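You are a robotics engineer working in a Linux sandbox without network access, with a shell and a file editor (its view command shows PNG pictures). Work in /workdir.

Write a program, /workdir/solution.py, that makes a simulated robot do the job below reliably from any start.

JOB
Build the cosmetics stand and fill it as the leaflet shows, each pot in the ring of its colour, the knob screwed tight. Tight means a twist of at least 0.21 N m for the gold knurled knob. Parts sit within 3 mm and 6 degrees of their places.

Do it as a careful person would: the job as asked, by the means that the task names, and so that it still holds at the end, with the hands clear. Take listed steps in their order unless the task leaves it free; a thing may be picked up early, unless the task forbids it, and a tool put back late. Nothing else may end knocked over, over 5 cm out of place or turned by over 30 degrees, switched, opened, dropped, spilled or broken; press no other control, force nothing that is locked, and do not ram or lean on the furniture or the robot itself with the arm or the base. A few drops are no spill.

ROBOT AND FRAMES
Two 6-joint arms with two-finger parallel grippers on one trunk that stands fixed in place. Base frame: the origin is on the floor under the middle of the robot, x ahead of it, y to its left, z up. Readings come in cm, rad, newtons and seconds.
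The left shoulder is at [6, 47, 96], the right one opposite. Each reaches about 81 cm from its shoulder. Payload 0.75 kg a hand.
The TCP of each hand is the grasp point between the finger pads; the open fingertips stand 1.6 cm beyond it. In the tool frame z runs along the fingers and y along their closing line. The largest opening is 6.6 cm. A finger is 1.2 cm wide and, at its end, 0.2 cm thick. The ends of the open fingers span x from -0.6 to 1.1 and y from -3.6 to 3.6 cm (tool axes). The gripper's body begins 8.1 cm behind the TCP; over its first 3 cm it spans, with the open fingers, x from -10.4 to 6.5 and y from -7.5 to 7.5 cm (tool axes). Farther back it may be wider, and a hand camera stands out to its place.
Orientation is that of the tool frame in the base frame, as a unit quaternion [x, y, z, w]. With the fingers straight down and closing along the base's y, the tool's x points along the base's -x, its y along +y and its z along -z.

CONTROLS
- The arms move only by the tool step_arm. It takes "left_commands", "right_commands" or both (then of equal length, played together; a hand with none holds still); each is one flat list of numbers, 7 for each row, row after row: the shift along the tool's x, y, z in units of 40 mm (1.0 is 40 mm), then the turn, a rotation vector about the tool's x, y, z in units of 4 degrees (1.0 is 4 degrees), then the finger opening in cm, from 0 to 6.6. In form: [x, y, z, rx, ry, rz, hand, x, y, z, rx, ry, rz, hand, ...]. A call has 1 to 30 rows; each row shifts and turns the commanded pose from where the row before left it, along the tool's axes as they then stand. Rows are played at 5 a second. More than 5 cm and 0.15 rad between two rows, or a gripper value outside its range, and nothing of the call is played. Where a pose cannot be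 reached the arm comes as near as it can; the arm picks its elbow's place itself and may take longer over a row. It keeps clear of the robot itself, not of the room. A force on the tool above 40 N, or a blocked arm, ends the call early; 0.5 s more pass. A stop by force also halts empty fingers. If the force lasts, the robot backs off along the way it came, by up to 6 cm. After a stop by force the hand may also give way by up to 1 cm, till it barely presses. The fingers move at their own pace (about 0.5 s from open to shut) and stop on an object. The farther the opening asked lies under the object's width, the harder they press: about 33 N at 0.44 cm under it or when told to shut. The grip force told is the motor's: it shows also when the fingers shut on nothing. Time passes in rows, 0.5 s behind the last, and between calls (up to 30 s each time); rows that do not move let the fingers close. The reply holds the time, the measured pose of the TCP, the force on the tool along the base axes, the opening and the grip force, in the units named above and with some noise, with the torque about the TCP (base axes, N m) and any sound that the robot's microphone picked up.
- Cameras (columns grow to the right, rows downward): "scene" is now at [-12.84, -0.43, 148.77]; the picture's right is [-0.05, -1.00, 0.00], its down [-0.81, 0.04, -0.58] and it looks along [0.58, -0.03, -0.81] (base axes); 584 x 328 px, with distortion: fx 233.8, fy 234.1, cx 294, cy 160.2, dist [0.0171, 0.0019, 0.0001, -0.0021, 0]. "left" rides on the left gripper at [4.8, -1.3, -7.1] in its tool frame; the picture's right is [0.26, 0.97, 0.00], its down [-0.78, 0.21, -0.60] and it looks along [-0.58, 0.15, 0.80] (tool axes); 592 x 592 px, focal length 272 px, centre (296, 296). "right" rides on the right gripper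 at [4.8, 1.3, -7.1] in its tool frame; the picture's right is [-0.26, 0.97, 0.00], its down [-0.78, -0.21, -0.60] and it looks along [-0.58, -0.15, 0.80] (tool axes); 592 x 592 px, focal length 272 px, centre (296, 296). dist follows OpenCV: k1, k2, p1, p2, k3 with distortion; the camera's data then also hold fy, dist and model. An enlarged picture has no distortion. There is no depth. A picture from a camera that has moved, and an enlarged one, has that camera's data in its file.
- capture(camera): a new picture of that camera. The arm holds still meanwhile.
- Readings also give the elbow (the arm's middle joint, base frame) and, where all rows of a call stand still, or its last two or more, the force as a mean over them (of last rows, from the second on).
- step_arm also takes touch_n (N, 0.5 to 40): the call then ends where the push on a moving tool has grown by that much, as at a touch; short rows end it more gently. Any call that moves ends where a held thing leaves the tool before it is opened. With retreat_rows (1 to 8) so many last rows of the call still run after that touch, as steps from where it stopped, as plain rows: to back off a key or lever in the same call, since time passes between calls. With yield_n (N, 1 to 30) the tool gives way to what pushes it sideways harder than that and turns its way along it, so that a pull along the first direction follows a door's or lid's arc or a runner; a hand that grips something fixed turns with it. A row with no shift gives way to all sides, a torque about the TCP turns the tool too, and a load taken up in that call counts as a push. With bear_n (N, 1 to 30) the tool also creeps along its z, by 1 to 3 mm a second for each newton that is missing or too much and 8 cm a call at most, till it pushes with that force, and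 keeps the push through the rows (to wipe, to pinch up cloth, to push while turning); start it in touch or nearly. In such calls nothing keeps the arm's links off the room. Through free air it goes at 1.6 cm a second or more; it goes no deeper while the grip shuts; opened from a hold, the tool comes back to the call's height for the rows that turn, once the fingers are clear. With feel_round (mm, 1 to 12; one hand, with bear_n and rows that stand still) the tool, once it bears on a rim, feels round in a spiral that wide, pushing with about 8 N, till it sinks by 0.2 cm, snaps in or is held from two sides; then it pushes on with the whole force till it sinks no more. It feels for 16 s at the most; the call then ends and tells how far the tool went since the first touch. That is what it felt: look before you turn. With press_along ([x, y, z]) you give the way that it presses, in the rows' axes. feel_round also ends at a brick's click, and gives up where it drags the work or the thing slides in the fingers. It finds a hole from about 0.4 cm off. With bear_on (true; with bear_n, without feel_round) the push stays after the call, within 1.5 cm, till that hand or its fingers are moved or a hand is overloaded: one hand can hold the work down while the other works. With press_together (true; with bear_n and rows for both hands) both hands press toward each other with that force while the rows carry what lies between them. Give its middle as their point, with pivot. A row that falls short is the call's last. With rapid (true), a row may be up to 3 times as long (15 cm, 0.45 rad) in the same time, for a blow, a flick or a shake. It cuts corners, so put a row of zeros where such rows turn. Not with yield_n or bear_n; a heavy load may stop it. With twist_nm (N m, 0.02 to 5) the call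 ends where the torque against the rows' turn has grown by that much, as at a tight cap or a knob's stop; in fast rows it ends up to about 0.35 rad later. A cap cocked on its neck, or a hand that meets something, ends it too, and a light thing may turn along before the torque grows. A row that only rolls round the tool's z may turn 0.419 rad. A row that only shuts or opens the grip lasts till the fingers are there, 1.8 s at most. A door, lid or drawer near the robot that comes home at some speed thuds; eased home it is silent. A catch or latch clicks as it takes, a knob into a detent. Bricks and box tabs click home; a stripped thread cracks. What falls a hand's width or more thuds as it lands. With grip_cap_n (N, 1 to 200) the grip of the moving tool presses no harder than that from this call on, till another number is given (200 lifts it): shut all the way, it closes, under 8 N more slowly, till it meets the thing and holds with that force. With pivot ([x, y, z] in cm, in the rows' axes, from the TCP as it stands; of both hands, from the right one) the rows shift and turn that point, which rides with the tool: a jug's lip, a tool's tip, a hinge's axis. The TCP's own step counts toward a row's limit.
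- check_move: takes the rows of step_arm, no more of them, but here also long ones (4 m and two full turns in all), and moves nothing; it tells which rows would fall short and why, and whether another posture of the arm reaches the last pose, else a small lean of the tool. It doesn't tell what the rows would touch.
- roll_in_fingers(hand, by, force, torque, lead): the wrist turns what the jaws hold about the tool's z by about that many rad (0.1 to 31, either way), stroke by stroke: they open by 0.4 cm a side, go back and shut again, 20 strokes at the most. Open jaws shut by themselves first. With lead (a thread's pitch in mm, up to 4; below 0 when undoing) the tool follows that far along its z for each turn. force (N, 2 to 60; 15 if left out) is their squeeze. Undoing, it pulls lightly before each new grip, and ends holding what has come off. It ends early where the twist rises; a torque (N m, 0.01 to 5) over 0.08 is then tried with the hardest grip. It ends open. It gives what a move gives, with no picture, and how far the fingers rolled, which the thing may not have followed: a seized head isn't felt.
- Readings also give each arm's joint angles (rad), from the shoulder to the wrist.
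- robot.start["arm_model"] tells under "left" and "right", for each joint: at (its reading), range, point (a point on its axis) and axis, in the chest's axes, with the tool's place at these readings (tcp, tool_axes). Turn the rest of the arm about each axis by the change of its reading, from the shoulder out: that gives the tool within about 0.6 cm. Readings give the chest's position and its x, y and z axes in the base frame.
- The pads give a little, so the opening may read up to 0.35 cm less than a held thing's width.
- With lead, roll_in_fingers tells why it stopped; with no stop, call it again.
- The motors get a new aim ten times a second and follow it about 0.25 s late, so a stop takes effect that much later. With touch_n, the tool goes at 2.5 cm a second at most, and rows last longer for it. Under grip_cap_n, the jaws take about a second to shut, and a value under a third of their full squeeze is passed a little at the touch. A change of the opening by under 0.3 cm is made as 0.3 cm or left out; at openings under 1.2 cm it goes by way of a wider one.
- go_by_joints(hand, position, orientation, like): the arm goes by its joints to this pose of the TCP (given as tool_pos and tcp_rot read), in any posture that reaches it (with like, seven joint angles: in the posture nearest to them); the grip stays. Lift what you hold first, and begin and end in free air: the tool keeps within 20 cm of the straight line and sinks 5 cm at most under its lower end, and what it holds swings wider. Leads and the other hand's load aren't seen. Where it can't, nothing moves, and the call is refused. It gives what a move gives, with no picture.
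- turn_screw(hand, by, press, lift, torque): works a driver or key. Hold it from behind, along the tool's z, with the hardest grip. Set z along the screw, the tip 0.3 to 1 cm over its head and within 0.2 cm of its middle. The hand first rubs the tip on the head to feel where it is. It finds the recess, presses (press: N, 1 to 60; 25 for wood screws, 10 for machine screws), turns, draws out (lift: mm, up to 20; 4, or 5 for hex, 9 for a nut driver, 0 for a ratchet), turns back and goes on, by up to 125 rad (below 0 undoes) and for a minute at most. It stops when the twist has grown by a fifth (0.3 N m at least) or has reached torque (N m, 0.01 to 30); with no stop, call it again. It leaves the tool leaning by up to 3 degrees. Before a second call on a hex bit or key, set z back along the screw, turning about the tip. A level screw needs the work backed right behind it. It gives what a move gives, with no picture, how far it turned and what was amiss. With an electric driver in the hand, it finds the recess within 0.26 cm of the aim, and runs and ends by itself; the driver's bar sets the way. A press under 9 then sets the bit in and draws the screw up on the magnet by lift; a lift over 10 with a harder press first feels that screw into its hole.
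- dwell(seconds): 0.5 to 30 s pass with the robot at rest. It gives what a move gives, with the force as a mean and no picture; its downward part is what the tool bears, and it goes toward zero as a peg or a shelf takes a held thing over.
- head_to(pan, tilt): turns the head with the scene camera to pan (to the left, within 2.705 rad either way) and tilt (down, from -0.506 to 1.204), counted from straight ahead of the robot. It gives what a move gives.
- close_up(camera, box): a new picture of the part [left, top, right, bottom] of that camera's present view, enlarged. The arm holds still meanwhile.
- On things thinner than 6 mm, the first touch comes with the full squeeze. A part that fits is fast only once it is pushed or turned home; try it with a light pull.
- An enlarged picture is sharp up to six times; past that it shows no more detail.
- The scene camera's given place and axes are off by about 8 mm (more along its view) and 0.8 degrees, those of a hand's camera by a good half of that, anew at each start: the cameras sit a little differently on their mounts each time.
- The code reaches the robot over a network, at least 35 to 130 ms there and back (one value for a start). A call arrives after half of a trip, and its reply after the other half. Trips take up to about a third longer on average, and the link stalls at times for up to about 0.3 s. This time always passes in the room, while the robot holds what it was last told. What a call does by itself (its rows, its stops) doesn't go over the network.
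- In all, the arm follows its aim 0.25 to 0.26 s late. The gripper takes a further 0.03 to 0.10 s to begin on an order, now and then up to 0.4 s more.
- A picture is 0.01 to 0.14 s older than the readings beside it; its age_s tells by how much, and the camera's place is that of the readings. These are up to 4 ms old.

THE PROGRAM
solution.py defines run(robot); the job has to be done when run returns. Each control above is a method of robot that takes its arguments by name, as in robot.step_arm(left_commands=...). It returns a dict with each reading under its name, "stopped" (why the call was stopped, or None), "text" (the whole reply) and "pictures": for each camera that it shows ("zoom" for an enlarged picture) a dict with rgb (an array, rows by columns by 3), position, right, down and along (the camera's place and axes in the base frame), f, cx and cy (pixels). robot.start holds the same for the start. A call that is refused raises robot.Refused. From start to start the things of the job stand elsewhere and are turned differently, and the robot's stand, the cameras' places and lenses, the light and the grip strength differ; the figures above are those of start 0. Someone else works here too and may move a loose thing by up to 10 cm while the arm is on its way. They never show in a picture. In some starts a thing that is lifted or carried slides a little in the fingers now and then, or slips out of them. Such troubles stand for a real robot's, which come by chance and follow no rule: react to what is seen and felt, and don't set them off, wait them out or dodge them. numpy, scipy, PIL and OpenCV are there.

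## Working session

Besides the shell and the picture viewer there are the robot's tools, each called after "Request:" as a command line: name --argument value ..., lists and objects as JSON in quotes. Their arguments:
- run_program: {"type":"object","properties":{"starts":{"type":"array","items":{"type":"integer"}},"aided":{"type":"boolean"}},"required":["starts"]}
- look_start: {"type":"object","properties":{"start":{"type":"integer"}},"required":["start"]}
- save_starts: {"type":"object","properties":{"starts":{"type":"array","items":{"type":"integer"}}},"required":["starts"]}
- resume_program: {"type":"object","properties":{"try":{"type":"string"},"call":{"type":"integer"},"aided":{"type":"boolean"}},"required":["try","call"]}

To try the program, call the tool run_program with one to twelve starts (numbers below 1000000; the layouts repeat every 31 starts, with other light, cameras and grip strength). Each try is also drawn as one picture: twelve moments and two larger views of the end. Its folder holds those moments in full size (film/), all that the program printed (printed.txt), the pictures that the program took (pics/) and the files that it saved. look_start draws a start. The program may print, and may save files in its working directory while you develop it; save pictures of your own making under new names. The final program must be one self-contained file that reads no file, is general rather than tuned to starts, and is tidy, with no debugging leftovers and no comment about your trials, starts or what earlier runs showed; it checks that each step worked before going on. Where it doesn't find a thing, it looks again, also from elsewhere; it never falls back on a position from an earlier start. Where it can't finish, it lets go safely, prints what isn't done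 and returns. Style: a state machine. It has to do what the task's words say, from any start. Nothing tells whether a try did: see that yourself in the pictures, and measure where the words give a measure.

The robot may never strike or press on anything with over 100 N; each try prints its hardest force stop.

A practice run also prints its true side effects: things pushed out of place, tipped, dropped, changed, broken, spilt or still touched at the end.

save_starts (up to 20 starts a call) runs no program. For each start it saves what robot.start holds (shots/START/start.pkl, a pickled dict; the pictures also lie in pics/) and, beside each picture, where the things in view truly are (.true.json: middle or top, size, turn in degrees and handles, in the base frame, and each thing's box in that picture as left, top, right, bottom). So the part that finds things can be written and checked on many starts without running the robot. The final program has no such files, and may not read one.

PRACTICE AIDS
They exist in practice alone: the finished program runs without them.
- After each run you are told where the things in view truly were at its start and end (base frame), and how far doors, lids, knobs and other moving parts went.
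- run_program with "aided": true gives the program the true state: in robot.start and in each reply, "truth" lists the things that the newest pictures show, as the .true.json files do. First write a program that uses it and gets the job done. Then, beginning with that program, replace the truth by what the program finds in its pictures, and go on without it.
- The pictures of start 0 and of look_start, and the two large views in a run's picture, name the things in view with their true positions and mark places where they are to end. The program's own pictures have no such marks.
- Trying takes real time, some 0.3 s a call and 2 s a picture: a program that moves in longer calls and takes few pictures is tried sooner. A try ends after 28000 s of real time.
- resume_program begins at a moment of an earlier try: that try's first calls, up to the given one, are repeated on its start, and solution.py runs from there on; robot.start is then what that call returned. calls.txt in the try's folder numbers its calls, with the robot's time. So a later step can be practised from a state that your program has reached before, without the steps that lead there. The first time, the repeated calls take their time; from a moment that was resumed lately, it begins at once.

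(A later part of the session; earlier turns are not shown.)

```bash
cd /workdir; cat src/i_job.py
```

```text
# ------------------------------------------------------------------ the job

class State(Enum):
    STOW = auto()
    LOCATE = auto()
    CALIBRATE = auto()
    SURVEY = auto()
    SEARCH = auto()
    CHOOSE = auto()
    HAUL = auto()
    PUSH = auto()
    PICK = auto()
    CARRY = auto()
    LINE_UP = auto()
    INSERT = auto()
    REPLAN = auto()
    SET_DOWN = auto()
    PUT_BACK = auto()
    SCREW = auto()
    TIGHTEN = auto()
    RELEASE = auto()
    RECOVER = auto()
    GIVE_UP = auto()
    FINISH = auto()


class Job:
    """The state machine: each state is the method of its name, and returns the next state."""

    SEEN = 0.45           # the least share of a thing's edges that a picture has to show
    TIGHT = 0.21          # the twist in N m that the knob has to take
    PATIENCE = 12         # troubles and moves that may pass with no part getting onto the stand
    SEARCH_ORDER = [TRAY, DISH, DIVIDER, *POTS, LIPSTICK, COLUMN, SPACER, WASHER, KNOB]

    def __init__(self, robot):
        self.robot, self.world = robot, World()
        self.arms = [Arm(robot, side, robot.start["chest position"]) for side in ("left", "right")]
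        self.head = None
        self.calibrated = False
        self.move = None          # the move that is under way
        self.hold = None          # the pose of its thing in the tool's frame, while it is held
        self.way_out = None       # a tool pose straight toward which the working arm gets clear
        self.attempts = 0         # how often the held part has stuck
        self.failed = None        # the state in which the last trouble came
        self.setbacks = 0

    def run(self, state=State.STOW):
        while state:
            if self.setbacks > self.PATIENCE + 5:
                state = State.GIVE_UP
            try:
                state = getattr(self, state.name.lower())()
            except Trouble as trouble:
                print(f"{state.name.lower()}: {trouble}")
                self.failed, self.setbacks = state, self.setbacks + 1
                state = None if state is State.GIVE_UP else State.RECOVER
        missing = Counter(thing.kind.name for thing in self.world.loose)
        print("not done: " + ", ".join(f"{count} x {name}" for name, count in missing.items()) if missing else "done")

    @property
    def planner(self):
        return Planner(self.world, self.arms)

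    @property
    def arm(self):
        return self.move.pick.arm

    @property
    def thing(self):
        return self.move.thing

    @property
    def held(self):
        """The pose of the thing in the hand."""
        return self.arm.pose @ self.hold

    def go(self, arm, posture):
        """Takes an arm, with what it holds, on a free way to a posture."""
        if self.hold is not None and arm is self.arm:
            route = self.planner.route(arm, arm.joints, posture, arm.width, self.thing, self.hold)
        else:
            route = self.planner.route(arm, arm.joints, posture, max(arm.opening, arm.width))
        if not route:
            raise Trouble(f"there is no free way for the {arm.side} arm")
        arm.travel(route)

    def park(self, keep=None):
        for arm in self.arms:
            if arm is not keep and np.abs(arm.joints - arm.park).max() > 0.15:
                self.go(arm, arm.park)

    # ---- getting to know the place

    def stow(self):
        for arm in self.arms:
            arm.stow()
            arm.find_mount()
        return State.LOCATE

    def overview(self):
        corners = np.array(list(product((19, 80), (-56, 60), (74, 82))))
        return self.head.look(corners, 3, 2)

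    def locate(self):
        self.head = Head(self.robot, pan=0.1 * (0, 1, -1)[self.setbacks % 3])
        world, view = self.world, self.overview()
        world.foot.pose, world.mat = None, find_mat(view)
        if world.mat is None:
            raise Trouble("the mat is not to be seen")
        foot = Finder(world, view).find(world.foot, 0.8 * self.SEEN)
        if foot is None:
            raise Trouble("the stand's foot is not to be seen")
        fitter, ray = Fitter([view], world.stand(), middle=UP * 2), unit(foot[:3, 3] - view.eye)
        depths = np.arange(-4.5, 5, 1.5)
        fit = best_of(fitter.find(shift(*ray * depth) @ foot, spread(1.2, 0.8, 1.0, 2)) for depth in depths)
        if fit.match < self.SEEN + 0.1:
            raise Trouble("the stand's foot is not to be seen well")
        world.foot.pose = upright(foot, MAT)
        self.head.correction = world.foot.pose @ inverse(fit.pose)
        view.pose = self.head.correction @ view.pose
        guess = upright(self.head.correction @ world.mat, MAT)
        world.mat = Fitter([view], [(World.MAT_SHAPE, np.eye(4))]).find(guess, spread(1, 0, 0, 2)).pose
        world.rings = Finder(world, view).ring_colours()
        return State.CALIBRATE

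    def calibrate(self):
        world = self.world
        for arm in self.arms:
            calibration, solids = Calibration(arm, world.foot.pose), world.solids()

            def is_free(q):
                balls = arm.bulk(q, Arm.OPEN)
                hand_height = (balls[:-6, 2] - balls[:-6, 3]).min()
                return hand_height > 100 and world.clearance(balls + (0, 0, 0, 2), solids) > 2.5

            postures = calibration.viewpoints(is_free, 11)
            wanted, spare = postures[:7], postures[7:]
            while wanted:
                q = wanted.pop(np.argmin([np.abs(p - arm.joints).max() for p in wanted]))
                direct = all(is_free(p) for p in np.linspace(arm.joints, q, 9)[1:-1])
                arm.travel([q] if direct else [arm.park, q])
                whole, screens = arm.look(), [arm.screen()]
                doubt = spread(2, 1.5, 3.5) if len(calibration.sightings) < 3 else spread(1, 1, 2)
                fit = Fitter([whole], world.stand(), screens, UP * 2).find(world.foot.pose, doubt, 5)
                near = arm.look(apply(fit.pose, FOOT.outline[FOOT.outline[:, 2] < 11]), 0.5)
                fit = Fitter([whole, near], world.stand(), screens, UP * 2).refine(fit.pose, fit.pose, spread(1, 1, 3))
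                if fit.match > 0.55:
                    calibration.add(near, fit.pose)
                if not wanted and spare and calibration.agreeing() < 6:
                    wanted.append(spare.pop(0))
            arm.travel([arm.park])
            if calibration.agreeing() < 4:
                raise Trouble(f"the {arm.side} hand's views of the foot do not agree")
        world.platform = shift(*np.mean([(arm.base - arm.read.base)[:3, 3] for arm in self.arms], 0))
        self.calibrated = True
        return State.SURVEY

    def survey(self):
        """Checks in a picture of the table that all is where it was, and looks for what is not."""
        world = self.world
        self.park()
        finder = Finder(world, self.overview(), mirages=world.mirages)
        stand = finder.stand(self.SEEN)
        if stand is None:
            raise Trouble("the stand is not to be seen")
        strays, moved = world.strays, stand @ inverse(world.foot.pose)
        world.foot.pose = stand
        for thing in world.loose:
            if self.holds(thing):
                thing.pose = self.held
            elif thing in strays:
                thing.pose = moved @ thing.pose
            elif thing.pose is not None:
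                thing.pose = finder.confirm(thing, self.SEEN)
        self.find_missing(finder)
        if self.hold is not None:
            return State.REPLAN
        if not world.due() or self.setbacks > self.PATIENCE:
            return State.FINISH
        return State.CHOOSE if self.ready() else State.SEARCH

    def holds(self, thing):
        return self.hold is not None and thing is self.thing

    def ready(self):
        """The parts that are due and whose places are known; those astray on the stand come first."""
        known = [thing for thing in self.world.due() if thing.pose is not None]
        return [thing for thing in known if thing in self.world.strays] or known

    def find_missing(self, finder):
        for thing in sorted(self.world.loose, key=lambda t: self.SEARCH_ORDER.index(t.kind)):
            if thing.pose is None:
                thing.pose = finder.find(thing, self.SEEN)

    def search(self):
        """Looks over the table with the hands' cameras till a part that is due shows."""
        for radius, arm in product((27, 47), self.arms):
            self.park(arm)
            for waist in np.array([-0.2, -0.65, -1.05]) * arm.hand:
                tool = arm.base @ spin(waist) @ pose(rot_y(np.pi - 0.3), (radius, 0, 8))
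                if self.planner.route(arm, arm.joints, arm.posture(tool), Arm.OPEN):
                    arm.opening = Arm.OPEN
                    self.go(arm, arm.posture(tool))
                    self.find_missing(Finder(self.world, arm.look(), [arm.screen()]))
                    if self.ready():
                        return State.CHOOSE
        self.setbacks += 3
        raise Trouble(f"the {self.world.due()[0].kind.name} is not to be seen")

    def doubt(self, thing):
        """Forgets where a part was seen."""
        self.world.mirages.append((thing.kind, thing.pose))
        thing.pose = None

    # ---- one move

    def choose(self):
        things = self.ready()
        self.move = self.planner.next_move(things)
        if not self.move:
            for thing in things:
                self.doubt(thing)
            raise Trouble(f"there is no way to move the {things[0].kind.name}")
        self.setbacks += not self.move.onto_stand
        self.attempts = 0
        self.park(self.arm)
        if self.thing is not self.world.foot:
            return State.PICK
        return State.PUSH if self.move.pick.grip in PUSHES else State.HAUL

    def sight_stand(self, arm, views, doubt):
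        """Puts the stand's pose right by what a hand's camera shows."""
        world = self.world
        others = world.screens([world.foot]) + [arm.screen()]
        fitter = Fitter(views, world.stand(), others, UP * 2)
        fit = fitter.find(world.foot.pose, doubt)
        if fit.count > 60:
            if fit.match < Finder.SURE:
                fit = best_of([fit, fitter.find(world.foot.pose, np.maximum(doubt, spread(0.8, 0.3, 1.2, 5)), 5)])
            if fit.match < self.SEEN + 0.1 * min(apart(world.foot.pose, fit.pose)[0] / 0.6, 1):
                raise Trouble("the stand is not where it was")
            world.foot.pose = fit.pose
        return fit

    def sight(self, arm, views, thing, guess, doubt):
        """A part's pose, near a guess, by what a hand's camera shows."""
        others = self.world.screens([thing]) + [arm.screen()]
        return Fitter(views, [(thing.kind.shape, np.eye(4))], others, thing.kind.middle).find(guess, doubt)

    def approach(self, visit):
        arm = visit.arm
        arm.opening = visit.opening
        self.go(arm, arm.posture(visit.near))
        self.way_out = visit.near

    def reach(self, visit):
        """Takes the hand from its way in to the thing."""
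        arm, tool, way = visit.arm, visit.tool, -unit(visit.back)
        arm.settle(np.eye(4), shift(*way * -3.5) @ tool, (0.2, 0.12, 0.3), way, rounds=4)
        for short, step in ((0.9, 1.0), (0.3, 0.35), (0.0, 0.35)):
            left = (tool - arm.pose)[:3, 3]
            if left @ way > short + 0.1:
                arm.glide(left - way * short, step=step)
        if norm((inverse(tool) @ arm.pose)[:3, 3] / (0.55, 0.5, 0.75)) > 1:
            raise Trouble(f"the hand does not get to the {self.thing.kind.name}")

    def grasp(self, visit):
        arm = visit.arm
        self.reach(visit)
        arm.grip(0.0, grip_cap_n=self.thing.kind.squeeze)
        if not max(-0.45, Arm.EMPTY - visit.grip.width) < arm.width - visit.grip.width < 0.3:
            raise Trouble(f"the {self.thing.kind.name} is not well in the hand")
        self.hold = inverse(arm.pose) @ visit.place
        self.hold[1, 3] = inverse(visit.grip.tool)[1, 3]

    @property
    def has_slipped(self):
        return self.arm.width < max(Arm.EMPTY, 0.3 * self.move.pick.grip.width)

    def check_grip(self):
        if self.has_slipped:
            raise Trouble(f"the {self.thing.kind.name} has slipped out")

    def let_go(self, visit):
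        arm = visit.arm
        arm.grip(visit.opening)
        back = arm.pose[:3, :3] @ visit.tool[:3, :3].T @ visit.back
        self.hold, self.way_out = None, shift(*back) @ arm.pose
        arm.glide(UP * Arm.SLACK * 0.7, back)
        self.way_out = None

    def approach_stand(self):
        """Takes the hand near the stand, and returns the move's starting place in the foot's frame."""
        visit, foot = self.move.pick, self.world.foot
        known = inverse(foot.pose) @ visit.place
        self.approach(visit)
        self.sight_stand(self.arm, [self.arm.look()], spread(0.5, 0.1, 0.3, 2))
        visit.place = foot.pose @ known
        return known

    def push(self):
        """Slides the stand over the mat, with the shut fingers against its rim."""
        move, arm, foot = self.move, self.arm, self.world.foot
        self.approach_stand()
        arm.grip(0.0)
        self.reach(move.pick)
        start, way = foot.pose, (move.put.place - move.pick.place)[:3, 3] * (1, 1, 0)
        try:
            for tool in line(move.pick.tool, way + unit(way), 1.5)[1:]:
                arm.glide((tool - arm.pose)[:3, 3], step=0.5)
                if apart(arm.pose, tool)[0] > 3.5:
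                    raise Trouble("the stand does not slide")
        finally:
            foot.pose = shift(*(arm.pose - move.pick.tool)[:3, 3] * (1, 1, 0)) @ start
            arm.draw(-unit(way) * 1.5)
            self.way_out = None
            arm.draw(move.put.back)
        with suppress(Trouble):
            self.sight_stand(arm, [arm.look()], spread(1.5, 0.1, 0.3, 10))
        return State.SURVEY

    def haul(self):
        """Lifts the stand a little by its post, and sets it down elsewhere."""
        move, arm, foot = self.move, self.arm, self.world.foot
        known = self.approach_stand()
        self.grasp(move.pick)
        gripped = arm.pose
        arm.draw(UP * move.pick.rise, step=0.7)
        self.check_grip()
        foot.pose = move.put.place @ inverse(known)
        arm.steer(shift(*(arm.pose - gripped)[:3, 3]) @ move.put.place @ inverse(self.hold), step=0.8)
        self.bring_down(gripped[2, 3])
        foot.pose = upright(self.held @ inverse(known), MAT)
        self.let_go(move.put)
        with suppress(Trouble):
            self.sight_stand(arm, [arm.look()], spread(1.0, 0.1, 0.3, 8))
        return State.SURVEY

    def bring_down(self, height):
        """Lowers the hand to a height, or till its load stands."""
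        arm = self.arm
        arm.glide(-UP * (0.5 * Arm.SLACK + max(arm.pose[2, 3] - height - 0.5, 0)), step=0.5)
        for _ in range(8):
            before = arm.pose[2, 3]
            if before < height + 0.1:
                return
            arm.glide(-UP * 0.4, step=0.3)
< truncated lines 350-388 >
...lf, views, doubt):
        """The pose of the part in the hand; it may have slid far between the fingers.

        A divider is seen edge-on, so it is taken to lie flat on the pads, and a small slide to go straight down.
        """
        arm, thing, flat = self.arm, self.thing, self.thing.kind is DIVIDER
        known = arm.pose @ (flat_on_pads(self.hold) if flat else self.hold)

        def in_hand(place, turn):
            aside, tilt = (0.08, 0.6) if flat else (place, turn)
            return np.kron(np.eye(2), arm.pose[:3, :3]) * (place, aside, place, tilt * DEG, turn * DEG, tilt * DEG)

        fit = self.sight(arm, views, thing, known, in_hand(doubt, 12 * doubt))
        if fit.match < self.SEEN + 0.13:
            pads = arm.pose @ shift(z=0.8)
            for x, z, turn in product((-0.8, 0, 0.8), (-0.8, 0, 0.8, 1.6), (-0.25, 0, 0.25)):
                slid = pads @ pose(rot_y(turn), (x, 0, z)) @ inverse(pads) @ known
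                other = self.sight(arm, views, thing, slid, in_hand(0.25, 4))
                if other.match > fit.match + 0.05 and other.count > 0.5 * fit.count:
                    fit = other
        if fit.match < self.SEEN:
            raise Trouble(f"the {thing.kind.name} is not to be seen in the hand")
        if flat:
            sunk = self.sight(arm, views, thing, known, np.c_[in_hand(0, 0), spread(0, doubt)[:, 2]])
            distance, angle = apart(sunk.pose @ shift(z=3), fit.pose @ shift(z=3))
            if distance < 0.45 and angle < 2.5 * DEG:
                return sunk.pose
        return fit.pose

    def measure(self, doubt):
        """Finds how the part lies in the hand, and where the stand is."""
        arm, thing = self.arm, self.thing
        points = apply(self.held, thing.kind.outline)
        views = [arm.look(), arm.look(np.r_[points, points - UP * 2], 0.5)]
        thing.pose = self.sight_held(views, doubt)
        self.hold = inverse(arm.pose) @ thing.pose
        if self.move.onto_stand:
            self.sight_stand(arm, views, spread(2 * doubt, 0.1, 0.2, 12 * doubt))
            for host in self.world.parts:
                if (host.kind, thing.kind) in ((COLUMN, DIVIDER), (TRAY, LIPSTICK)):
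                    square = host.kind.turned_like(shift(z=host.kind.level), host.seat)
                    self.sight_seat(arm, views, host, square, spread(0.05, 0, 0, 2.5))

    def sight_seat(self, arm, views, thing, seat, doubt):
        """Puts a part on the stand, as near to a seat as the views show it."""
        foot = self.world.foot.pose
        thing.seat, thing.pose = None, foot @ seat
        fit = self.sight(arm, views, thing, thing.pose, doubt)
        found = inverse(foot) @ fit.pose if fit.match > self.SEEN else seat
        thing.seat = upright(found, seat[2, 3])
        return fit

    def seat(self):
        """The seat that the held part is to take, in the foot's frame."""
        wanted = inverse(self.world.foot.pose) @ self.move.put.place
        return min(self.world.seats(self.thing.kind), key=lambda seat: apart(seat, wanted)[0])

    def goal(self):
        """The pose that the held part is to take."""
        place = self.world.foot.pose @ self.seat() if self.move.onto_stand else self.move.put.place
        return self.thing.kind.turned_like(place, self.held)

    def height(self):
        """How far the held part is over its goal."""
        return (self.held - self.goal())[2, 3]

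    def lead(self, guide):
        """A frame in the held part where it enters a guide, and that frame's goal."""
        goal = self.goal()
        frame = inverse(goal) @ self.world.foot.pose @ self.seat() @ shift(guide.x) if guide.x else np.eye(4)
        return frame, goal @ frame @ shift(guide.room)

    def lower(self, height, step, guide=None):
        """Takes the held part down to a height over its goal, in line with a guide, and tells whether it gets there."""
        lag = 0.0
        while self.height() > height + 0.1 and lag < 0.75:
            before, aside = self.height(), np.zeros(3)
            down = before - height + 0.05
            if guide and down > 0.6:
                frame, goal = self.lead(guide)
                down, aside = down / np.ceil(down / 1.6), (goal - self.held @ frame)[:3, 3] * (0.8, 0.8, 0)
            self.arm.sidle(aside, down, step)
            lag += 0.95 * down - (before - self.height())
        return self.height() < height + 0.2

    def sink(self, height, step, guide=None):
        """Lowers the held part likewise; where it catches, the hand feels round for the way on."""
        while not self.lower(height, step, guide):
            caught = self.height()
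            self.arm.feel(3, 4)
            if self.height() > caught - 0.15:
                return False
        return True

    def hover(self):
        """A frame in the held part, and its place over the first guide.

        A touch from below springs the hand outward and forward, so the place lies a little the other way.
        """
        arm, kind = self.arm, self.thing.kind
        frame, goal = self.lead(kind.guides[0])
        spring = (0.04 * unit((arm.pose - arm.base)[:3, 3]) + arm.pose[:3, :3] @ (-0.05, 0, 0.1)) * (1, 1, 0)
        return frame, shift(*UP * (kind.depth + 0.7) - spring) @ goal

    def line_up(self):
        """Holds the part squarely over its first guide, unless it has come to lie otherwise in the hand."""
        self.measure(0.3)
        for extra in np.arange(5) * 0.02:
            play = np.add(self.thing.kind.play, extra)
            distance, angle = apart(self.hold, inverse(self.move.put.grip.tool))
            if distance > 0.6 or angle > 5 * DEG:
                return State.REPLAN
            frame, place = self.hover()
            self.arm.settle(self.hold @ frame, place, play)
            self.measure(0.1)
            frame, place = self.hover()
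            miss = inverse(place) @ self.held @ frame
            if norm(miss[:3, 3] / play) < 1.4 and lean_of(miss) < (1.4 + 15 * extra) * DEG:
                return State.INSERT
        raise Trouble(f"the {self.thing.kind.name} does not come to rest over its place")

    def enter(self, guide):
        """Lowers the held part into a guide, and tells whether it is seen in it."""
        kind = self.thing.kind
        top = guide.top - kind.level
        inside = max(top - 1.1, kind.drop + 0.1)
        if not ((guide is kind.guides[0] or self.sink(top + 0.4, 1.0, guide)) and self.sink(inside, 0.3)):
            return False
        self.measure(0.15)
        ends = np.array([(other.x, 0, 0) for other in kind.guides])
        misses = apply(inverse(self.goal()) @ self.held, ends) - ends
        in_line = (np.abs(misses[:, :2]) < (0.7, 0.4)).all() and apart(self.held, self.goal())[1] < 7 * DEG
        return in_line and self.height() < inside + 0.3

    def insert(self):
        """Takes the part through its guides to its seat; where it sticks, it is drawn out for another attempt."""
        kind = self.thing.kind
        entered = all(map(self.enter, kind.guides))
        if entered and self.sink(kind.drop + 0.5, 1.0, kind.guides[-1]) and self.sink(kind.drop, 0.3):
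            return State.SCREW if kind is KNOB else State.RELEASE
        self.arm.draw(UP * max(kind.depth + 1.2 - self.height(), 1.0))
        self.check_grip()
        self.attempts += 1
        if self.attempts % 3 == 0:
            raise Trouble(f"the {kind.name} does not go in")
        return State.LINE_UP

    def replan(self):
        """Finds a goal for the part as it lies in the hand: its seat, or else a place on the mat."""
        move, thing, self.way_out = self.move, self.thing, None
        thing.pose, grip = self.held, Grip(inverse(self.hold), move.pick.grip.width, 0.0)
        swivelled = thing.kind is WASHER and apart(grip.tool, move.pick.grip.tool)[1] > 15 * DEG
        worn_out = thing.failures[move.pick.grip] >= (4 if thing.kind is DIVIDER else 2)
        may_seat = not (worn_out or swivelled) and self.setbacks <= self.PATIENCE
        self.move = self.planner.from_hand(move, grip, may_seat) or move
        return State.PUT_BACK if self.move is move else State.CARRY

    def touch_down(self):
        """Lowers the held part till it stands; a divider has to find the slots of its rack."""
        if self.thing.kind is DIVIDER:
            self.arm.settle(self.hold, shift(z=RACK_HEIGHT + 0.7) @ self.goal(), np.add(DIVIDER.play, 0.02))
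            if not self.sink(0.5, 0.3):
                raise Trouble("the divider does not go into its rack")
        else:
            self.arm.settle(self.hold, shift(z=1.0) @ self.goal(), (0.5, 0.5, 0.4), rounds=3)
        self.lower(-0.05, 0.4)
        return State.RELEASE

    def set_down(self):
        with suppress(Trouble):
            self.measure(0.3)
        return self.touch_down()

    def put_back(self):
        """Takes the hand back to where it took the part; what bears the part there sets it straight."""
        pick = self.move.pick
        self.move, self.hold = Move(self.thing, pick, pick, False), inverse(pick.grip.tool)
        self.go(self.arm, self.arm.posture(pick.above))
        self.way_out = pick.above
        return self.touch_down()

    def regrip(self, angle):
        """Lets the knob go, turns the wrist back to an angle, sees how high the knob is and grips it again."""
        arm, knob, grip = self.arm, self.thing, self.move.put.grip
        height = self.height()
        knob.pose, self.hold = self.held, None
        arm.grip(Arm.OPEN)
        arm.roll(angle)
        views = [arm.look(), arm.look(apply(knob.pose, KNOB.outline), 1.5)]
        self.sight_stand(arm, views, spread(0.3, 0.1, 0.2, 2))
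        knob.pose = self.world.foot.pose @ shift(z=KNOB.level + height)
        fit = self.sight(arm, views, knob, knob.pose, spread(0.03, 0.15))
        if fit.match < self.SEEN + 0.1:
            fit = best_of([fit, self.sight(arm, views, knob, knob.pose, spread(0.2, 0.3, 2, 0))])
        if fit.match < self.SEEN:
            raise Trouble("the knob is not to be seen on the post")
        knob.pose = fit.pose
        off = (knob.pose @ grip.tool - arm.pose)[:3, 3]
        if norm(off) > 1.4:
            raise Trouble("the hand has left the knob's middle")
        if norm(off[:2]) > 0.25:
            arm.settle(np.eye(4), shift(*off) @ arm.pose, (0.15, 0.15, 0.25), rounds=3)
        elif abs(off[2]) > 0.2:
            arm.glide(UP * off[2], step=0.3)
        self.hold = inverse(arm.pose) @ knob.pose
        arm.grip(0.0)
        self.check_grip()

    def screw(self):
        """Turns the knob down by one stroke of the wrist: pressed on till the thread has it, slowly near its seat."""
        arm, before, seated = self.arm, self.height(), False
        if before > KNOB.drop - 0.15:
            arm.roll(Arm.STROKE, 0.25, twist_nm=0.2, bear_n=4)
            arm.glide(UP * 0.5 * Arm.SLACK)
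        elif before > 0.2:
            arm.roll(Arm.STROKE, twist_nm=0.2)
        else:
            seated = not arm.roll(Arm.STROKE, 0.09, twist_nm=0.12)
        self.regrip(0.0 if seated else -Arm.STROKE)
        self.setbacks += before - self.height() < 0.02
        return State.TIGHTEN if seated else State.SCREW

    def tighten(self):
        """Turns the seated knob on in small steps, till two readings show that it is well over tight."""
        twists = [0.0]
        for angle in np.arange(1, 26) * 0.04:
            self.arm.roll(angle, 0.021)
            twists = sorted([*twists, self.arm.twist])
            if twists[-2] > 1.5 * self.TIGHT:
                break
        if twists[-2] < 1.2 * self.TIGHT:
            raise Trouble("the knob does not get tight")
        return State.RELEASE

    def release(self):
        """Lets the part go, and looks whether it stays where it should."""
        arm, thing, onto_stand = self.arm, self.thing, self.move.onto_stand
        seat, thing.pose = onto_stand and self.seat(), self.goal()
        self.let_go(self.move.put)
        views = [arm.look(), arm.look(apply(thing.pose, thing.kind.outline), 1.0)]
        if onto_stand:
            self.sight_stand(arm, views, spread(0.3, 0.1, 0.2, 1.5))
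        yaw = 4 * bool(thing.kind.folds)
        loose = self.sight(arm, views, thing, thing.pose, spread(0.3, 0.3, 3, yaw))
        if onto_stand:
            misses = [self.sight(arm, views, thing, self.world.foot.pose @ seat @ miss, spread(0.08, 0.04, 0.5, 1))
                      for miss in thing.kind.misses]
            fit = self.sight_seat(arm, views, thing, seat, spread(0.15, 0.04, 0.5, yaw))
            distance, angle = apart(seat, thing.seat)
            best = fit.match > max(self.SEEN, 0.78 * loose.match, *(miss.match for miss in misses))
            if best and distance < 0.27 and angle < 5 * DEG:
                thing.seat, self.setbacks = thing.seat if thing.kind in (COLUMN, TRAY) else seat, 0
                return State.SURVEY
            loose = best_of([loose, *misses])
        thing.seat, thing.pose = None, loose.pose if loose.match > self.SEEN else None
        if onto_stand or thing.pose is None:
            raise Trouble(f"the {thing.kind.name} is not in its place")
        return State.SURVEY

    # ---- when a step has not worked

    def recover(self):
        """Gets the working hand clear, with the part if it still has it."""
        for arm in self.arms:
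            arm.call("dwell", seconds=0.5)
        if not self.calibrated:
            return State.STOW
        if self.failed in (State.HAUL, State.PUSH, State.PICK, State.CARRY, State.LINE_UP, State.INSERT, State.RELEASE):
            self.thing.failures[self.move.pick.grip] += 1
        if self.hold is not None and self.thing is self.world.foot:
            if not self.has_slipped:
                self.bring_down((self.world.foot.pose @ self.move.pick.grip.tool)[2, 3])
            self.let_go(self.move.put)
        elif self.hold is not None and self.failed in (State.SCREW, State.TIGHTEN):
            self.thing.pose, self.hold = self.held, None
        elif self.hold is not None and self.has_slipped:
            if self.failed is State.INSERT:
                return State.RELEASE
            self.hold = self.thing.pose = None
        if self.way_out is not None:
            way_out, self.way_out = self.way_out, None
            if self.hold is None:
                self.arm.grip(self.move.pick.opening)
            self.arm.glide((way_out - self.arm.pose)[:3, 3] + UP * Arm.SLACK, step=1.0)
        return State.SURVEY

    def give_up(self):
        """Lets what is still in a hand down till it stands, before the hand opens."""
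        if self.hold is not None:
            with suppress(Trouble):
                self.arm.glide(UP * (TABLE - self.arm.pose[2, 3]), touch_n=6)
            self.arm.grip(min(self.arm.width + 1.5, Arm.OPEN))
            self.hold = None
            self.arm.glide(UP * 15)
        self.park()

    def finish(self):
        self.park()


def run(robot):
    Job(robot).run()
```

```bash
cd /workdir; sed -n 345,392p src/i_job.py; cat src/f_world.py
```

```text
        for _ in range(8):
            before = arm.pose[2, 3]
            if before < height + 0.1:
                return
            arm.glide(-UP * 0.4, step=0.3)
            if before - arm.pose[2, 3] < 0.15 and before < height + 0.8:
                return

    def pick(self):
        visit, arm, thing = self.move.pick, self.arm, self.thing
        known, lying = inverse(thing.pose) @ visit.place, lean_of(thing.pose) > 1
        self.approach(visit)
        view = arm.look(apply(thing.pose, thing.kind.outline), 2.0)
        doubt = spread(0.6, 0.1 if thing.kind is DIVIDER else 0.4, 2, 5 if thing.kind.folds or lying else 0)
        fit = self.sight(arm, [view], thing, thing.pose, doubt)
        if fit.match < self.SEEN:
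            self.doubt(thing)
            thing.pose = Finder(self.world, arm.look(), [arm.screen()]).find(thing, self.SEEN + 0.1)
            if thing.pose is None:
                raise Trouble(f"the {thing.kind.name} is not where it was")
            self.way_out, self.setbacks = None, self.setbacks + 1
            return State.CHOOSE
        distance, angle = apart(thing.pose, fit.pose)
        thing.pose = fit.pose
        if distance > 1.2 or angle > 9 * DEG:
            self.way_out, self.setbacks = None, self.setbacks + 1
            return State.CHOOSE
        visit.place = thing.pose @ known
        self.grasp(visit)
        self.way_out = shift(z=visit.rise) @ arm.pose
        if thing.kind is KNOB and self.move.onto_stand and apart(self.held, self.goal())[0] < 1.2:
            return State.SCREW
        arm.draw(UP * visit.rise)
        self.way_out = None
        self.check_grip()
        return State.CARRY

    def carry(self):
        self.go(self.arm, self.arm.posture(self.move.put.above))
        self.way_out = self.move.put.above
        self.check_grip()
        return State.LINE_UP if self.move.onto_stand else State.SET_DOWN

    def sight_held(self, views, doubt):
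        """The pose of the part in the hand; it may have slid far between the fingers.

        A divider is seen edge-on, so it is taken to lie flat on the pads, and a small slide to go straight down.
        """


# ------------------------------------------------------------------ what stands where

MAT_COLOUR = np.array([0.367, 0.51, 0.467], np.float32)
COLOURS = {  # hue (degrees), saturation and brightness, in light that gives the mat its colour
    "white": ((-60, 300), (0.0, 0.13), 0.72),
    "pink": ((-30, 12), (0.09, 0.42), 0.35),
    "pale": ((-60, 50), (0.0, 0.42), 0.25),
    "red": ((-25, 16), (0.42, 1.0), 0.12),
    "gold": ((26, 100), (0.42, 1.0), 0.12),
    "yellow": ((36, 66), (0.40, 1.0), 0.2),
    "green": ((122, 160), (0.40, 1.0), 0.12),
    "blue": ((192, 236), (0.36, 1.0), 0.12),
    "purple": ((240, 295), (0.24, 1.0), 0.12),
}


def level_grid(xs, ys, z):
    return np.stack(np.broadcast_arrays(xs[:, None], ys[None], z), -1).astype(float)


def on_leaflet(points):
    """Which points, in the mat's frame, lie where the leaflet stands; its drawings look much like the parts."""
    return (points[..., 0] > 18.5) & (np.abs(points[..., 1] + 3) < 33)


@dataclass(eq=False)
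class Thing:
    kind: Kind
    pose: np.ndarray = None     # None while it is not known
    seat: np.ndarray = None     # its pose in the foot's frame, once it is on the stand
    failures: Counter = field(default_factory=Counter)    # how often each grip has not worked


class World:
    """The room, the stand and the loose parts, as far as they have been seen."""

    MAT_SHAPE, RACKS_SHAPE, RAILS_SHAPE = mat_shape(), racks_shape(), rails_shape()
    ROOM, PLATFORM = room_shapes(), platform_shape()
    LAYER = block((-26, -62, -9), (49, 62, 7.5))      # the room in which loose parts may stand

    def __init__(self):
        self.mat, self.platform = None, np.eye(4)
        self.foot = Thing(FOOT)
        self.steps = [[Thing(kind) for kind in step] for step in LEAFLET]
        self.parts = sum(self.steps, [])
        self.rings = {}
        self.mirages = []     # kinds and poses that the scene camera has shown, and a closer look has not

    def with_foot_at(self, place):
        world = copy(self)
        world.foot = Thing(FOOT, place)
        return world

    def due(self):
        """The parts that the leaflet's first unfinished step still needs."""
        return next(filter(None, ([t for t in step if t.seat is None] for step in self.steps)), [])

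    def seated(self, kind):
        return [t.seat for t in self.parts if t.kind is kind and t.seat is not None]

    def seats(self, kind):
        """The free seats for a part of this kind, in the foot's frame."""
        if kind in POTS:
            seats = [shift(*diagonal(self.rings[kind.colour], RING_CIRCLE), kind.level)]
        elif kind is LIPSTICK:
            sockets = apply(self.seated(TRAY)[0], [(*diagonal(k, SOCKET_CIRCLE), 0) for k in range(4)])
            seats = [shift(x, y, kind.level) for x, y, _ in sockets]
        elif kind is DIVIDER:
            seats = []
            for turn in FOOT.turns:
                groove, lugs = apply(self.seated(COLUMN)[0] @ turn, (1.65, 0, 7)), apply(turn, (8.7, 0, 0))
                way = unit((lugs - groove) * (1, 1, 0))
                seats.append(pose(rot_z(bearing(way)), lugs - way * (8.7 - DIVIDER_MIDDLE) + UP * kind.level))
        else:
            seats = [shift(z=kind.level)]
        return [s for s in seats if all(norm((s - taken)[:3, 3]) > 1 for taken in self.seated(kind))]

    @property
    def loose(self):
        return [t for t in self.parts if t.seat is None]

    @property
    def strays(self):
        """The loose parts that have come to rest on the stand."""
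        return [t for t in self.loose
                if t.pose is not None and norm((t.pose - self.foot.pose)[:2, 3]) < FOOT.radius - 1]

    @property
    def load(self):
        return len(self.parts) - len(self.loose)

    @property
    def is_light(self):
        """Whether the stand is still light enough for a shoulder to lift, if it is not too far out."""
        return self.load <= 3

    def stand(self):
        """The foot and all that sits on it, in the foot's frame."""
        return [(FOOT.shape, np.eye(4))] + [(t.kind.shape, t.seat) for t in self.parts if t.seat is not None]

    def bodies(self, thing):
        """The shapes that move with a thing, in its frame."""
        return self.stand() if thing is self.foot else [(thing.kind.shape, np.eye(4))]

    def paints(self, thing):
        """Colours, and the points of a thing that have them, in its frame."""
        rings = [(colour, ring_points(k)) for colour, k in self.rings.items() if thing is self.foot]
        return rings + [(colour, apply(m, points))
                        for shape, m in self.bodies(thing) for colour, points in shape.paints]

    def things(self, without=()):
        """Shapes and poses of the stand and the loose parts."""
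        found = [(t.kind.shape, t.pose) for t in self.loose if t.pose is not None and t not in without]
        if self.foot.pose is not None and self.foot not in without:
            found += [(shape, self.foot.pose @ seat) for shape, seat in self.stand()]
        return found

    def fixtures(self):
        """The racks and the rails; these lie squarely under the washer while it is on them."""
        rails = self.mat @ shift(*RAILS)
        for thing in self.loose:
            if thing.kind is WASHER and thing.pose is not None and norm((thing.pose - rails)[:3, 3] * (1, 1, 5)) < 2.5:
                rails = pose(rails[:3, :3], thing.pose[:3, 3])
        return [(self.RACKS_SHAPE, self.mat), (self.RAILS_SHAPE, rails)]

    def screens(self, without=()):
        """What may hide a thing in a picture."""
        return self.things(without) + self.fixtures() + [(self.PLATFORM, self.platform)]

    def solids(self, without=()):
        """What a hand has to keep clear of; to take the thin washer, its fingertips may touch the mat."""
        floor = shift(z=-0.55 * any(thing and thing.kind is WASHER for thing in without)) @ self.mat
        return self.screens(without) + [(shape, floor) for shape in (self.MAT_SHAPE, *self.ROOM)]

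    def clutter(self, *without):
        """Points all over the loose parts, the racks and the rails."""
        corners = [apply(place, list(product(*box.T))) for shape, place in self.fixtures() for box in shape.boxes]
        return np.concatenate(corners + [apply(t.pose, t.kind.outline) for t in self.loose
                                         if t.pose is not None and t not in without])

    @staticmethod
    def clearance(balls, solids):
        """The least gap between some balls and some solids, counted up to 3 cm."""
        least, middle = 3.0, balls[:, :3].mean(0)
        size = (np.linalg.norm(balls[:, :3] - middle, axis=1) + balls[:, 3]).max()
        for shape, place in solids:
            back = inverse(place)
            if box_distance(apply(back, middle)[None], shape.bounds[None])[0, 0] < size + least:
                least = min(least, (shape.distance(apply(back, balls[:, :3]), balls[:, 3] + least) - balls[:, 3]).min())
        return least

    def off_mat(self, point):
        """How far a point lies outside the mat (below 0 inside), and the way out."""
        local = apply(inverse(self.mat), point)[:2]
        over = np.abs(local) - MAT_HALF
        way = over.clip(0) if over.max() > 0 else (over == over.max()) * 1.0
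        return norm(over.clip(0)) + min(over.max(), 0), self.mat[:3, :2] @ unit(way * np.sign(local))

    def rests(self, kind, view, pixel, lying):
        """Poses in which a part could rest with its coloured patch at this pixel."""
        patch = UP * kind.patch[0]

        def seen_at(rot, base):
            return pose(rot, view.ground(pixel, base + (rot @ patch)[2]) - rot @ patch)

        on_rails = seen_at(np.eye(3), MAT + RAILS[2])
        if kind is WASHER and norm((on_rails - self.holders(kind)[0])[:3, 3]) < 2.5:
            return [on_rails]
        if lying:
            off = self.off_mat(view.ground(pixel, MAT + kind.radius))[0]
            return [seen_at(rot_z(a) @ rot_y(np.pi / 2), z + kind.radius)
                    for z, fits in ((MAT, off < 2), (TABLE, off > -1)) if fits for a in np.arange(12) * np.pi / 6]
        off, way = self.off_mat(seen_at(np.eye(3), MAT)[:3, 3])
        levels = [(np.eye(3), z) for z, fits in ((MAT, off < 2), (TABLE, off > kind.radius - 3)) if fits]
        if kind.radius > 1.4 and -2 < off < kind.radius + 1:
            lean = np.arcsin(min((MAT - TABLE) / (kind.radius + max(off, 0)), 0.34))
            levels.append((rot_of(np.cross(UP, way) * lean), TABLE + kind.radius * np.sin(lean)))
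        yaws = yaw_of(self.mat) + np.arange(0, 360 / (kind.folds or 360), 30) * DEG
        return [seen_at(rot @ rot_z(a), z) for rot, z in levels for a in yaws]

    def holders(self, kind):
        """The poses in which racks and rails hold parts of this kind."""
        return [self.mat @ shift(*at) for at in {DIVIDER: RACKS, WASHER: [RAILS]}.get(kind, [])]

    def unsteady(self, kind, place):
        """How far a standing part is from a pose in which mat or table would bear it."""
        if lean_of(place) > 5 * DEG:
            return 0.0
        off = self.off_mat(place[:3, 3])[0]
        return max(0.0, off if place[2, 3] > (MAT + TABLE) / 2 else kind.radius - off)

    def crowded(self, kind, place):
        """Whether a part at this place would stand in the leaflet or in a thing that is known."""
        core = apply(place, [UP * kind.height * share for share in (0.15, 0.5, 0.85)])
        if on_leaflet(apply(inverse(self.mat), core[1])):
            return True
        for other in self.loose:
            if other.pose is not None:
                gap = norm(apply(other.pose, UP * other.kind.height / 2) - core[1])
                if gap < max(0.7 * (kind.half_width + other.kind.half_width), 1.5):
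                    return True
        return any(shape.distance(apply(inverse(m), core), 2).min() < max(min(kind.half_width, 2) - 0.7, -0.1)
                   for shape, m in self.things())


def find_mat(view):
    """The mat's pose as this view shows it, or None."""
    xs, ys = np.arange(10, 90, 0.5), np.arange(-70, 70, 0.5)
    red, green, _ = np.moveaxis(view.sample(view.tone, level_grid(xs, ys, MAT)), 2, 0)
    greenness, shown = (green - red) / (green + red + 40), green > 0
    greenness = cv2.blur((greenness - np.median(greenness[shown])) * shown, (MAT_HALF[::-1] * 4).astype(int).tolist(),
                         borderType=cv2.BORDER_CONSTANT)
    row, column = np.unravel_index(greenness.argmax(), greenness.shape)
    fit = Fitter([view], [(World.MAT_SHAPE, np.eye(4))]).find(shift(xs[row], ys[column], MAT), spread(1.5, 0.8, 0.8, 2))
    return fit.pose if fit.match > 0.35 else None


class Finder:
    """Looks for parts in one view: by their colour first, then by their edges."""

    CELL = 0.25
    SURE, CERTAIN = 0.66, 0.76

    def __init__(self, world, view, screens=(), mirages=()):
        self.world, self.view, self.screens, self.mirages = world, view, list(screens), mirages
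        smooth = cv2.GaussianBlur(view.rgb, (0, 0), 1.0).astype(np.float32)
        on_mat = view.sample(smooth, apply(world.mat, level_grid(np.arange(-14, 15), np.arange(-38, 39), 0)))
        on_mat = on_mat[on_mat.min(2) > 0]
        mat = np.median(on_mat, 0) if len(on_mat) else MAT_COLOUR * 200
        gain = MAT_COLOUR / mat
        self.hsv = cv2.cvtColor(np.minimum(smooth * gain, 255 * gain.min()), cv2.COLOR_RGB2HSV)
        self.hsv[..., 0] = (self.hsv[..., 0] + 60) % 360 - 60
        self.masks = {}

    def mask(self, colour):
        if colour not in self.masks:
            hue, saturation, brightness = COLOURS[colour]
            inside = cv2.inRange(self.hsv, (hue[0], saturation[0], brightness), (hue[1], saturation[1], 99))
            self.masks[colour] = cv2.dilate(inside, None).astype(np.float32) / 255
        return self.masks[colour]

    def blobs(self, kind):
        """Pixels at which the part's colour shows in about the right size, the likeliest first."""
        height, radius = kind.patch
        grid = level_grid(np.arange(-26, 24, self.CELL), np.arange(-60, 60, self.CELL), height)
        points = apply(self.world.mat, grid)
        top = self.view.sample(self.mask(kind.colour), points)
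        if kind in (COLUMN, WASHER):      # their white is all edges, unlike that of paper or of a glare
            edges = (self.view.slope / (12 * self.view.grain)).clip(max=1) ** 2
            top *= cv2.dilate(self.view.sample(edges, points), None)
        taken = np.zeros(self.hsv.shape[:2], np.uint8)
        for shape, place in self.world.things():
            pixels, depth = self.view.project(apply(place, shape.marks[shape.marks[:, 2] < 8, :3]))
            if depth.min() > 1:
                cv2.fillConvexPoly(taken, cv2.convexHull(pixels.astype(np.int32)), 1)
        size = 0.55 * radius / self.CELL
        score = cv2.GaussianBlur(top, (0, 0), size) - cv2.GaussianBlur(top, (0, 0), 2 * size)
        score[self.view.sample(taken, points) > 0] *= 0.25
        score[on_leaflet(grid)] = 0
        for _ in range(24):
            row, column = np.unravel_index(score.argmax(), score.shape)
            if score[row, column] < 0.02:
                return
            cv2.circle(score, (int(column), int(row)), int((radius + 0.8) / self.CELL), 0, -1)
            yield self.view.project(points[row, column])[0]

    def coloured(self, thing, place, reach=0.0):
        """The share of the part's faces that show their colours at the best pose within reach, and that pose."""
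        moves = np.arange(-reach, reach + 0.01, self.CELL)
        moves = level_grid(moves, moves, 0).reshape(-1, 3)
        colours, points = zip(*self.world.paints(thing))
        colours, points = np.repeat(colours, [len(p) for p in points]), apply(place, np.concatenate(points))
        bodies = [(shape, place @ m) for shape, m in self.world.bodies(thing)]
        facing = ~hidden(points, self.view.eye, bodies, Shape.SKIN)
        shown = facing & ~hidden(points, self.view.eye, self.world.screens([thing]) + self.screens, 0)
        score = np.zeros(len(moves))
        for colour in set(colours[shown]):
            score += self.view.sample(self.mask(colour), points[shown & (colours == colour)] + moves[:, None]).sum(1)
        score = score / max(shown.sum(), 0.6 * facing.sum(), 1) - 0.01 * np.linalg.norm(moves, axis=1)
        return score.max(), shift(*moves[score.argmax()]) @ place

    def fitter(self, thing):
        others = self.world.screens([thing]) + self.screens
        return Fitter([self.view], self.world.bodies(thing), others, thing.kind.middle)

    def ring_colours(self):
        """For each colour, the number of the foot's ring that has it."""
        rings = apply(self.world.foot.pose, [ring_points(k) for k in range(4)])
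        shares = {pot.colour: self.view.sample(self.mask(pot.colour), rings).mean(1) for pot in POTS}
        order = max(permutations(range(4)), key=lambda ks: sum(share[k] for share, k in zip(shares.values(), ks)))
        return dict(zip(shares, order))

    def guesses(self, thing, lying):
        """Poses worth a closer look, the likeliest first."""
        kind, found = thing.kind, []
        for rank, pixel in enumerate(self.blobs(kind)):
            for place in self.world.rests(kind, self.view, pixel, lying):
                if not self.world.crowded(kind, place):
                    share, place = self.coloured(thing, place, 1.5)
                    if share > 0.4:
                        found.append((0.03 * rank - share, place))
            if len(found) > (30 if lying else 60):
                break
        held = [place for place in self.world.holders(kind) if not self.world.crowded(kind, place)]
        return held + [place for _, place in sorted(found, key=lambda f: f[0])[:18 if lying else 45]]

    def confirm(self, thing, least):
        """The pose of a part that was known, or None if the view shows that it has gone."""
        fit = self.fitter(thing).find(thing.pose, spread(0.3, 0.05, 0.5, 2), 1)
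        if fit.count < 15:
            return thing.pose
        if fit.match * min(1.0, 0.3 + self.coloured(thing, fit.pose)[0]) < 0.9 * least:
            return None
        return thing.pose if apart(thing.pose, fit.pose)[0] < 0.7 else fit.pose

    def stand(self, least):
        """The stand's pose: the known one if the view agrees with it, else the best one round about, or None."""
        foot, known, fitter = self.world.foot, self.world.foot.pose, self.fitter(self.world.foot)
        fit = fitter.find(known, spread(0.6, 0.2, 0.3, 5))
        if fit.match < self.SURE:
            pan = Fitter([self.view], [(pan_shape(), np.eye(4))], fitter.others)
            spot = best_of(pan.find(shift(x, y) @ known, spread(1.2, 0.2, 0.3, 0), 1)
                           for x, y in product(range(-12, 13, 3), repeat=2))
            fit = best_of([fit] + [fitter.find(place @ turn, spread(0.6, 0.2, 0.3, 6), 1)
                                   for place in (known, spot.pose) for turn in TURNS[:6]])
        if fit.match < least:
            return None
        places = FOOT.turned_like(fit.pose, known) @ FOOT.turns
        place = places[np.argmax([self.coloured(foot, place)[0] for place in places] + np.array([0.03, 0, 0, 0]))]
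        distance, angle = apart(known, place)
        return known if distance < 0.9 and angle < 5 * DEG else upright(place, MAT)

    def is_mirage(self, kind, place):
        return any(other is kind and norm((place - seen)[:3, 3]) < 1.2 and place[:3, 2] @ seen[:3, 2] > 0.9
                   for other, seen in self.mirages)

    def find(self, thing, least):
        """The pose of a part that is missing, if some place matches it by at least this much."""
        kind, fitter, best, found = thing.kind, self.fitter(thing), least, None
        for lying in (False, True)[:1 + kind.can_lie]:
            if best > self.SURE:
                break
            for guess in self.guesses(thing, lying):
                slack = 3.0 if lean_of(guess) > 0.05 else 0.4
                doubt = spread(0.7 + 0.06 * kind.radius, 0.08 * slack, slack, 12 if kind.folds or lying else 0)
                fit = fitter.find(guess, doubt, 2)
                score = fit.match * min(1.0, 0.1 + self.coloured(thing, fit.pose)[0])
                score -= 0.2 * min(self.world.unsteady(kind, fit.pose), 1.0) + 0.05 * lying
                if score > best and not self.world.crowded(kind, fit.pose) and not self.is_mirage(kind, fit.pose):
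                    best, found = score, fit.pose
                if best > self.CERTAIN:
                    break
        return found
```

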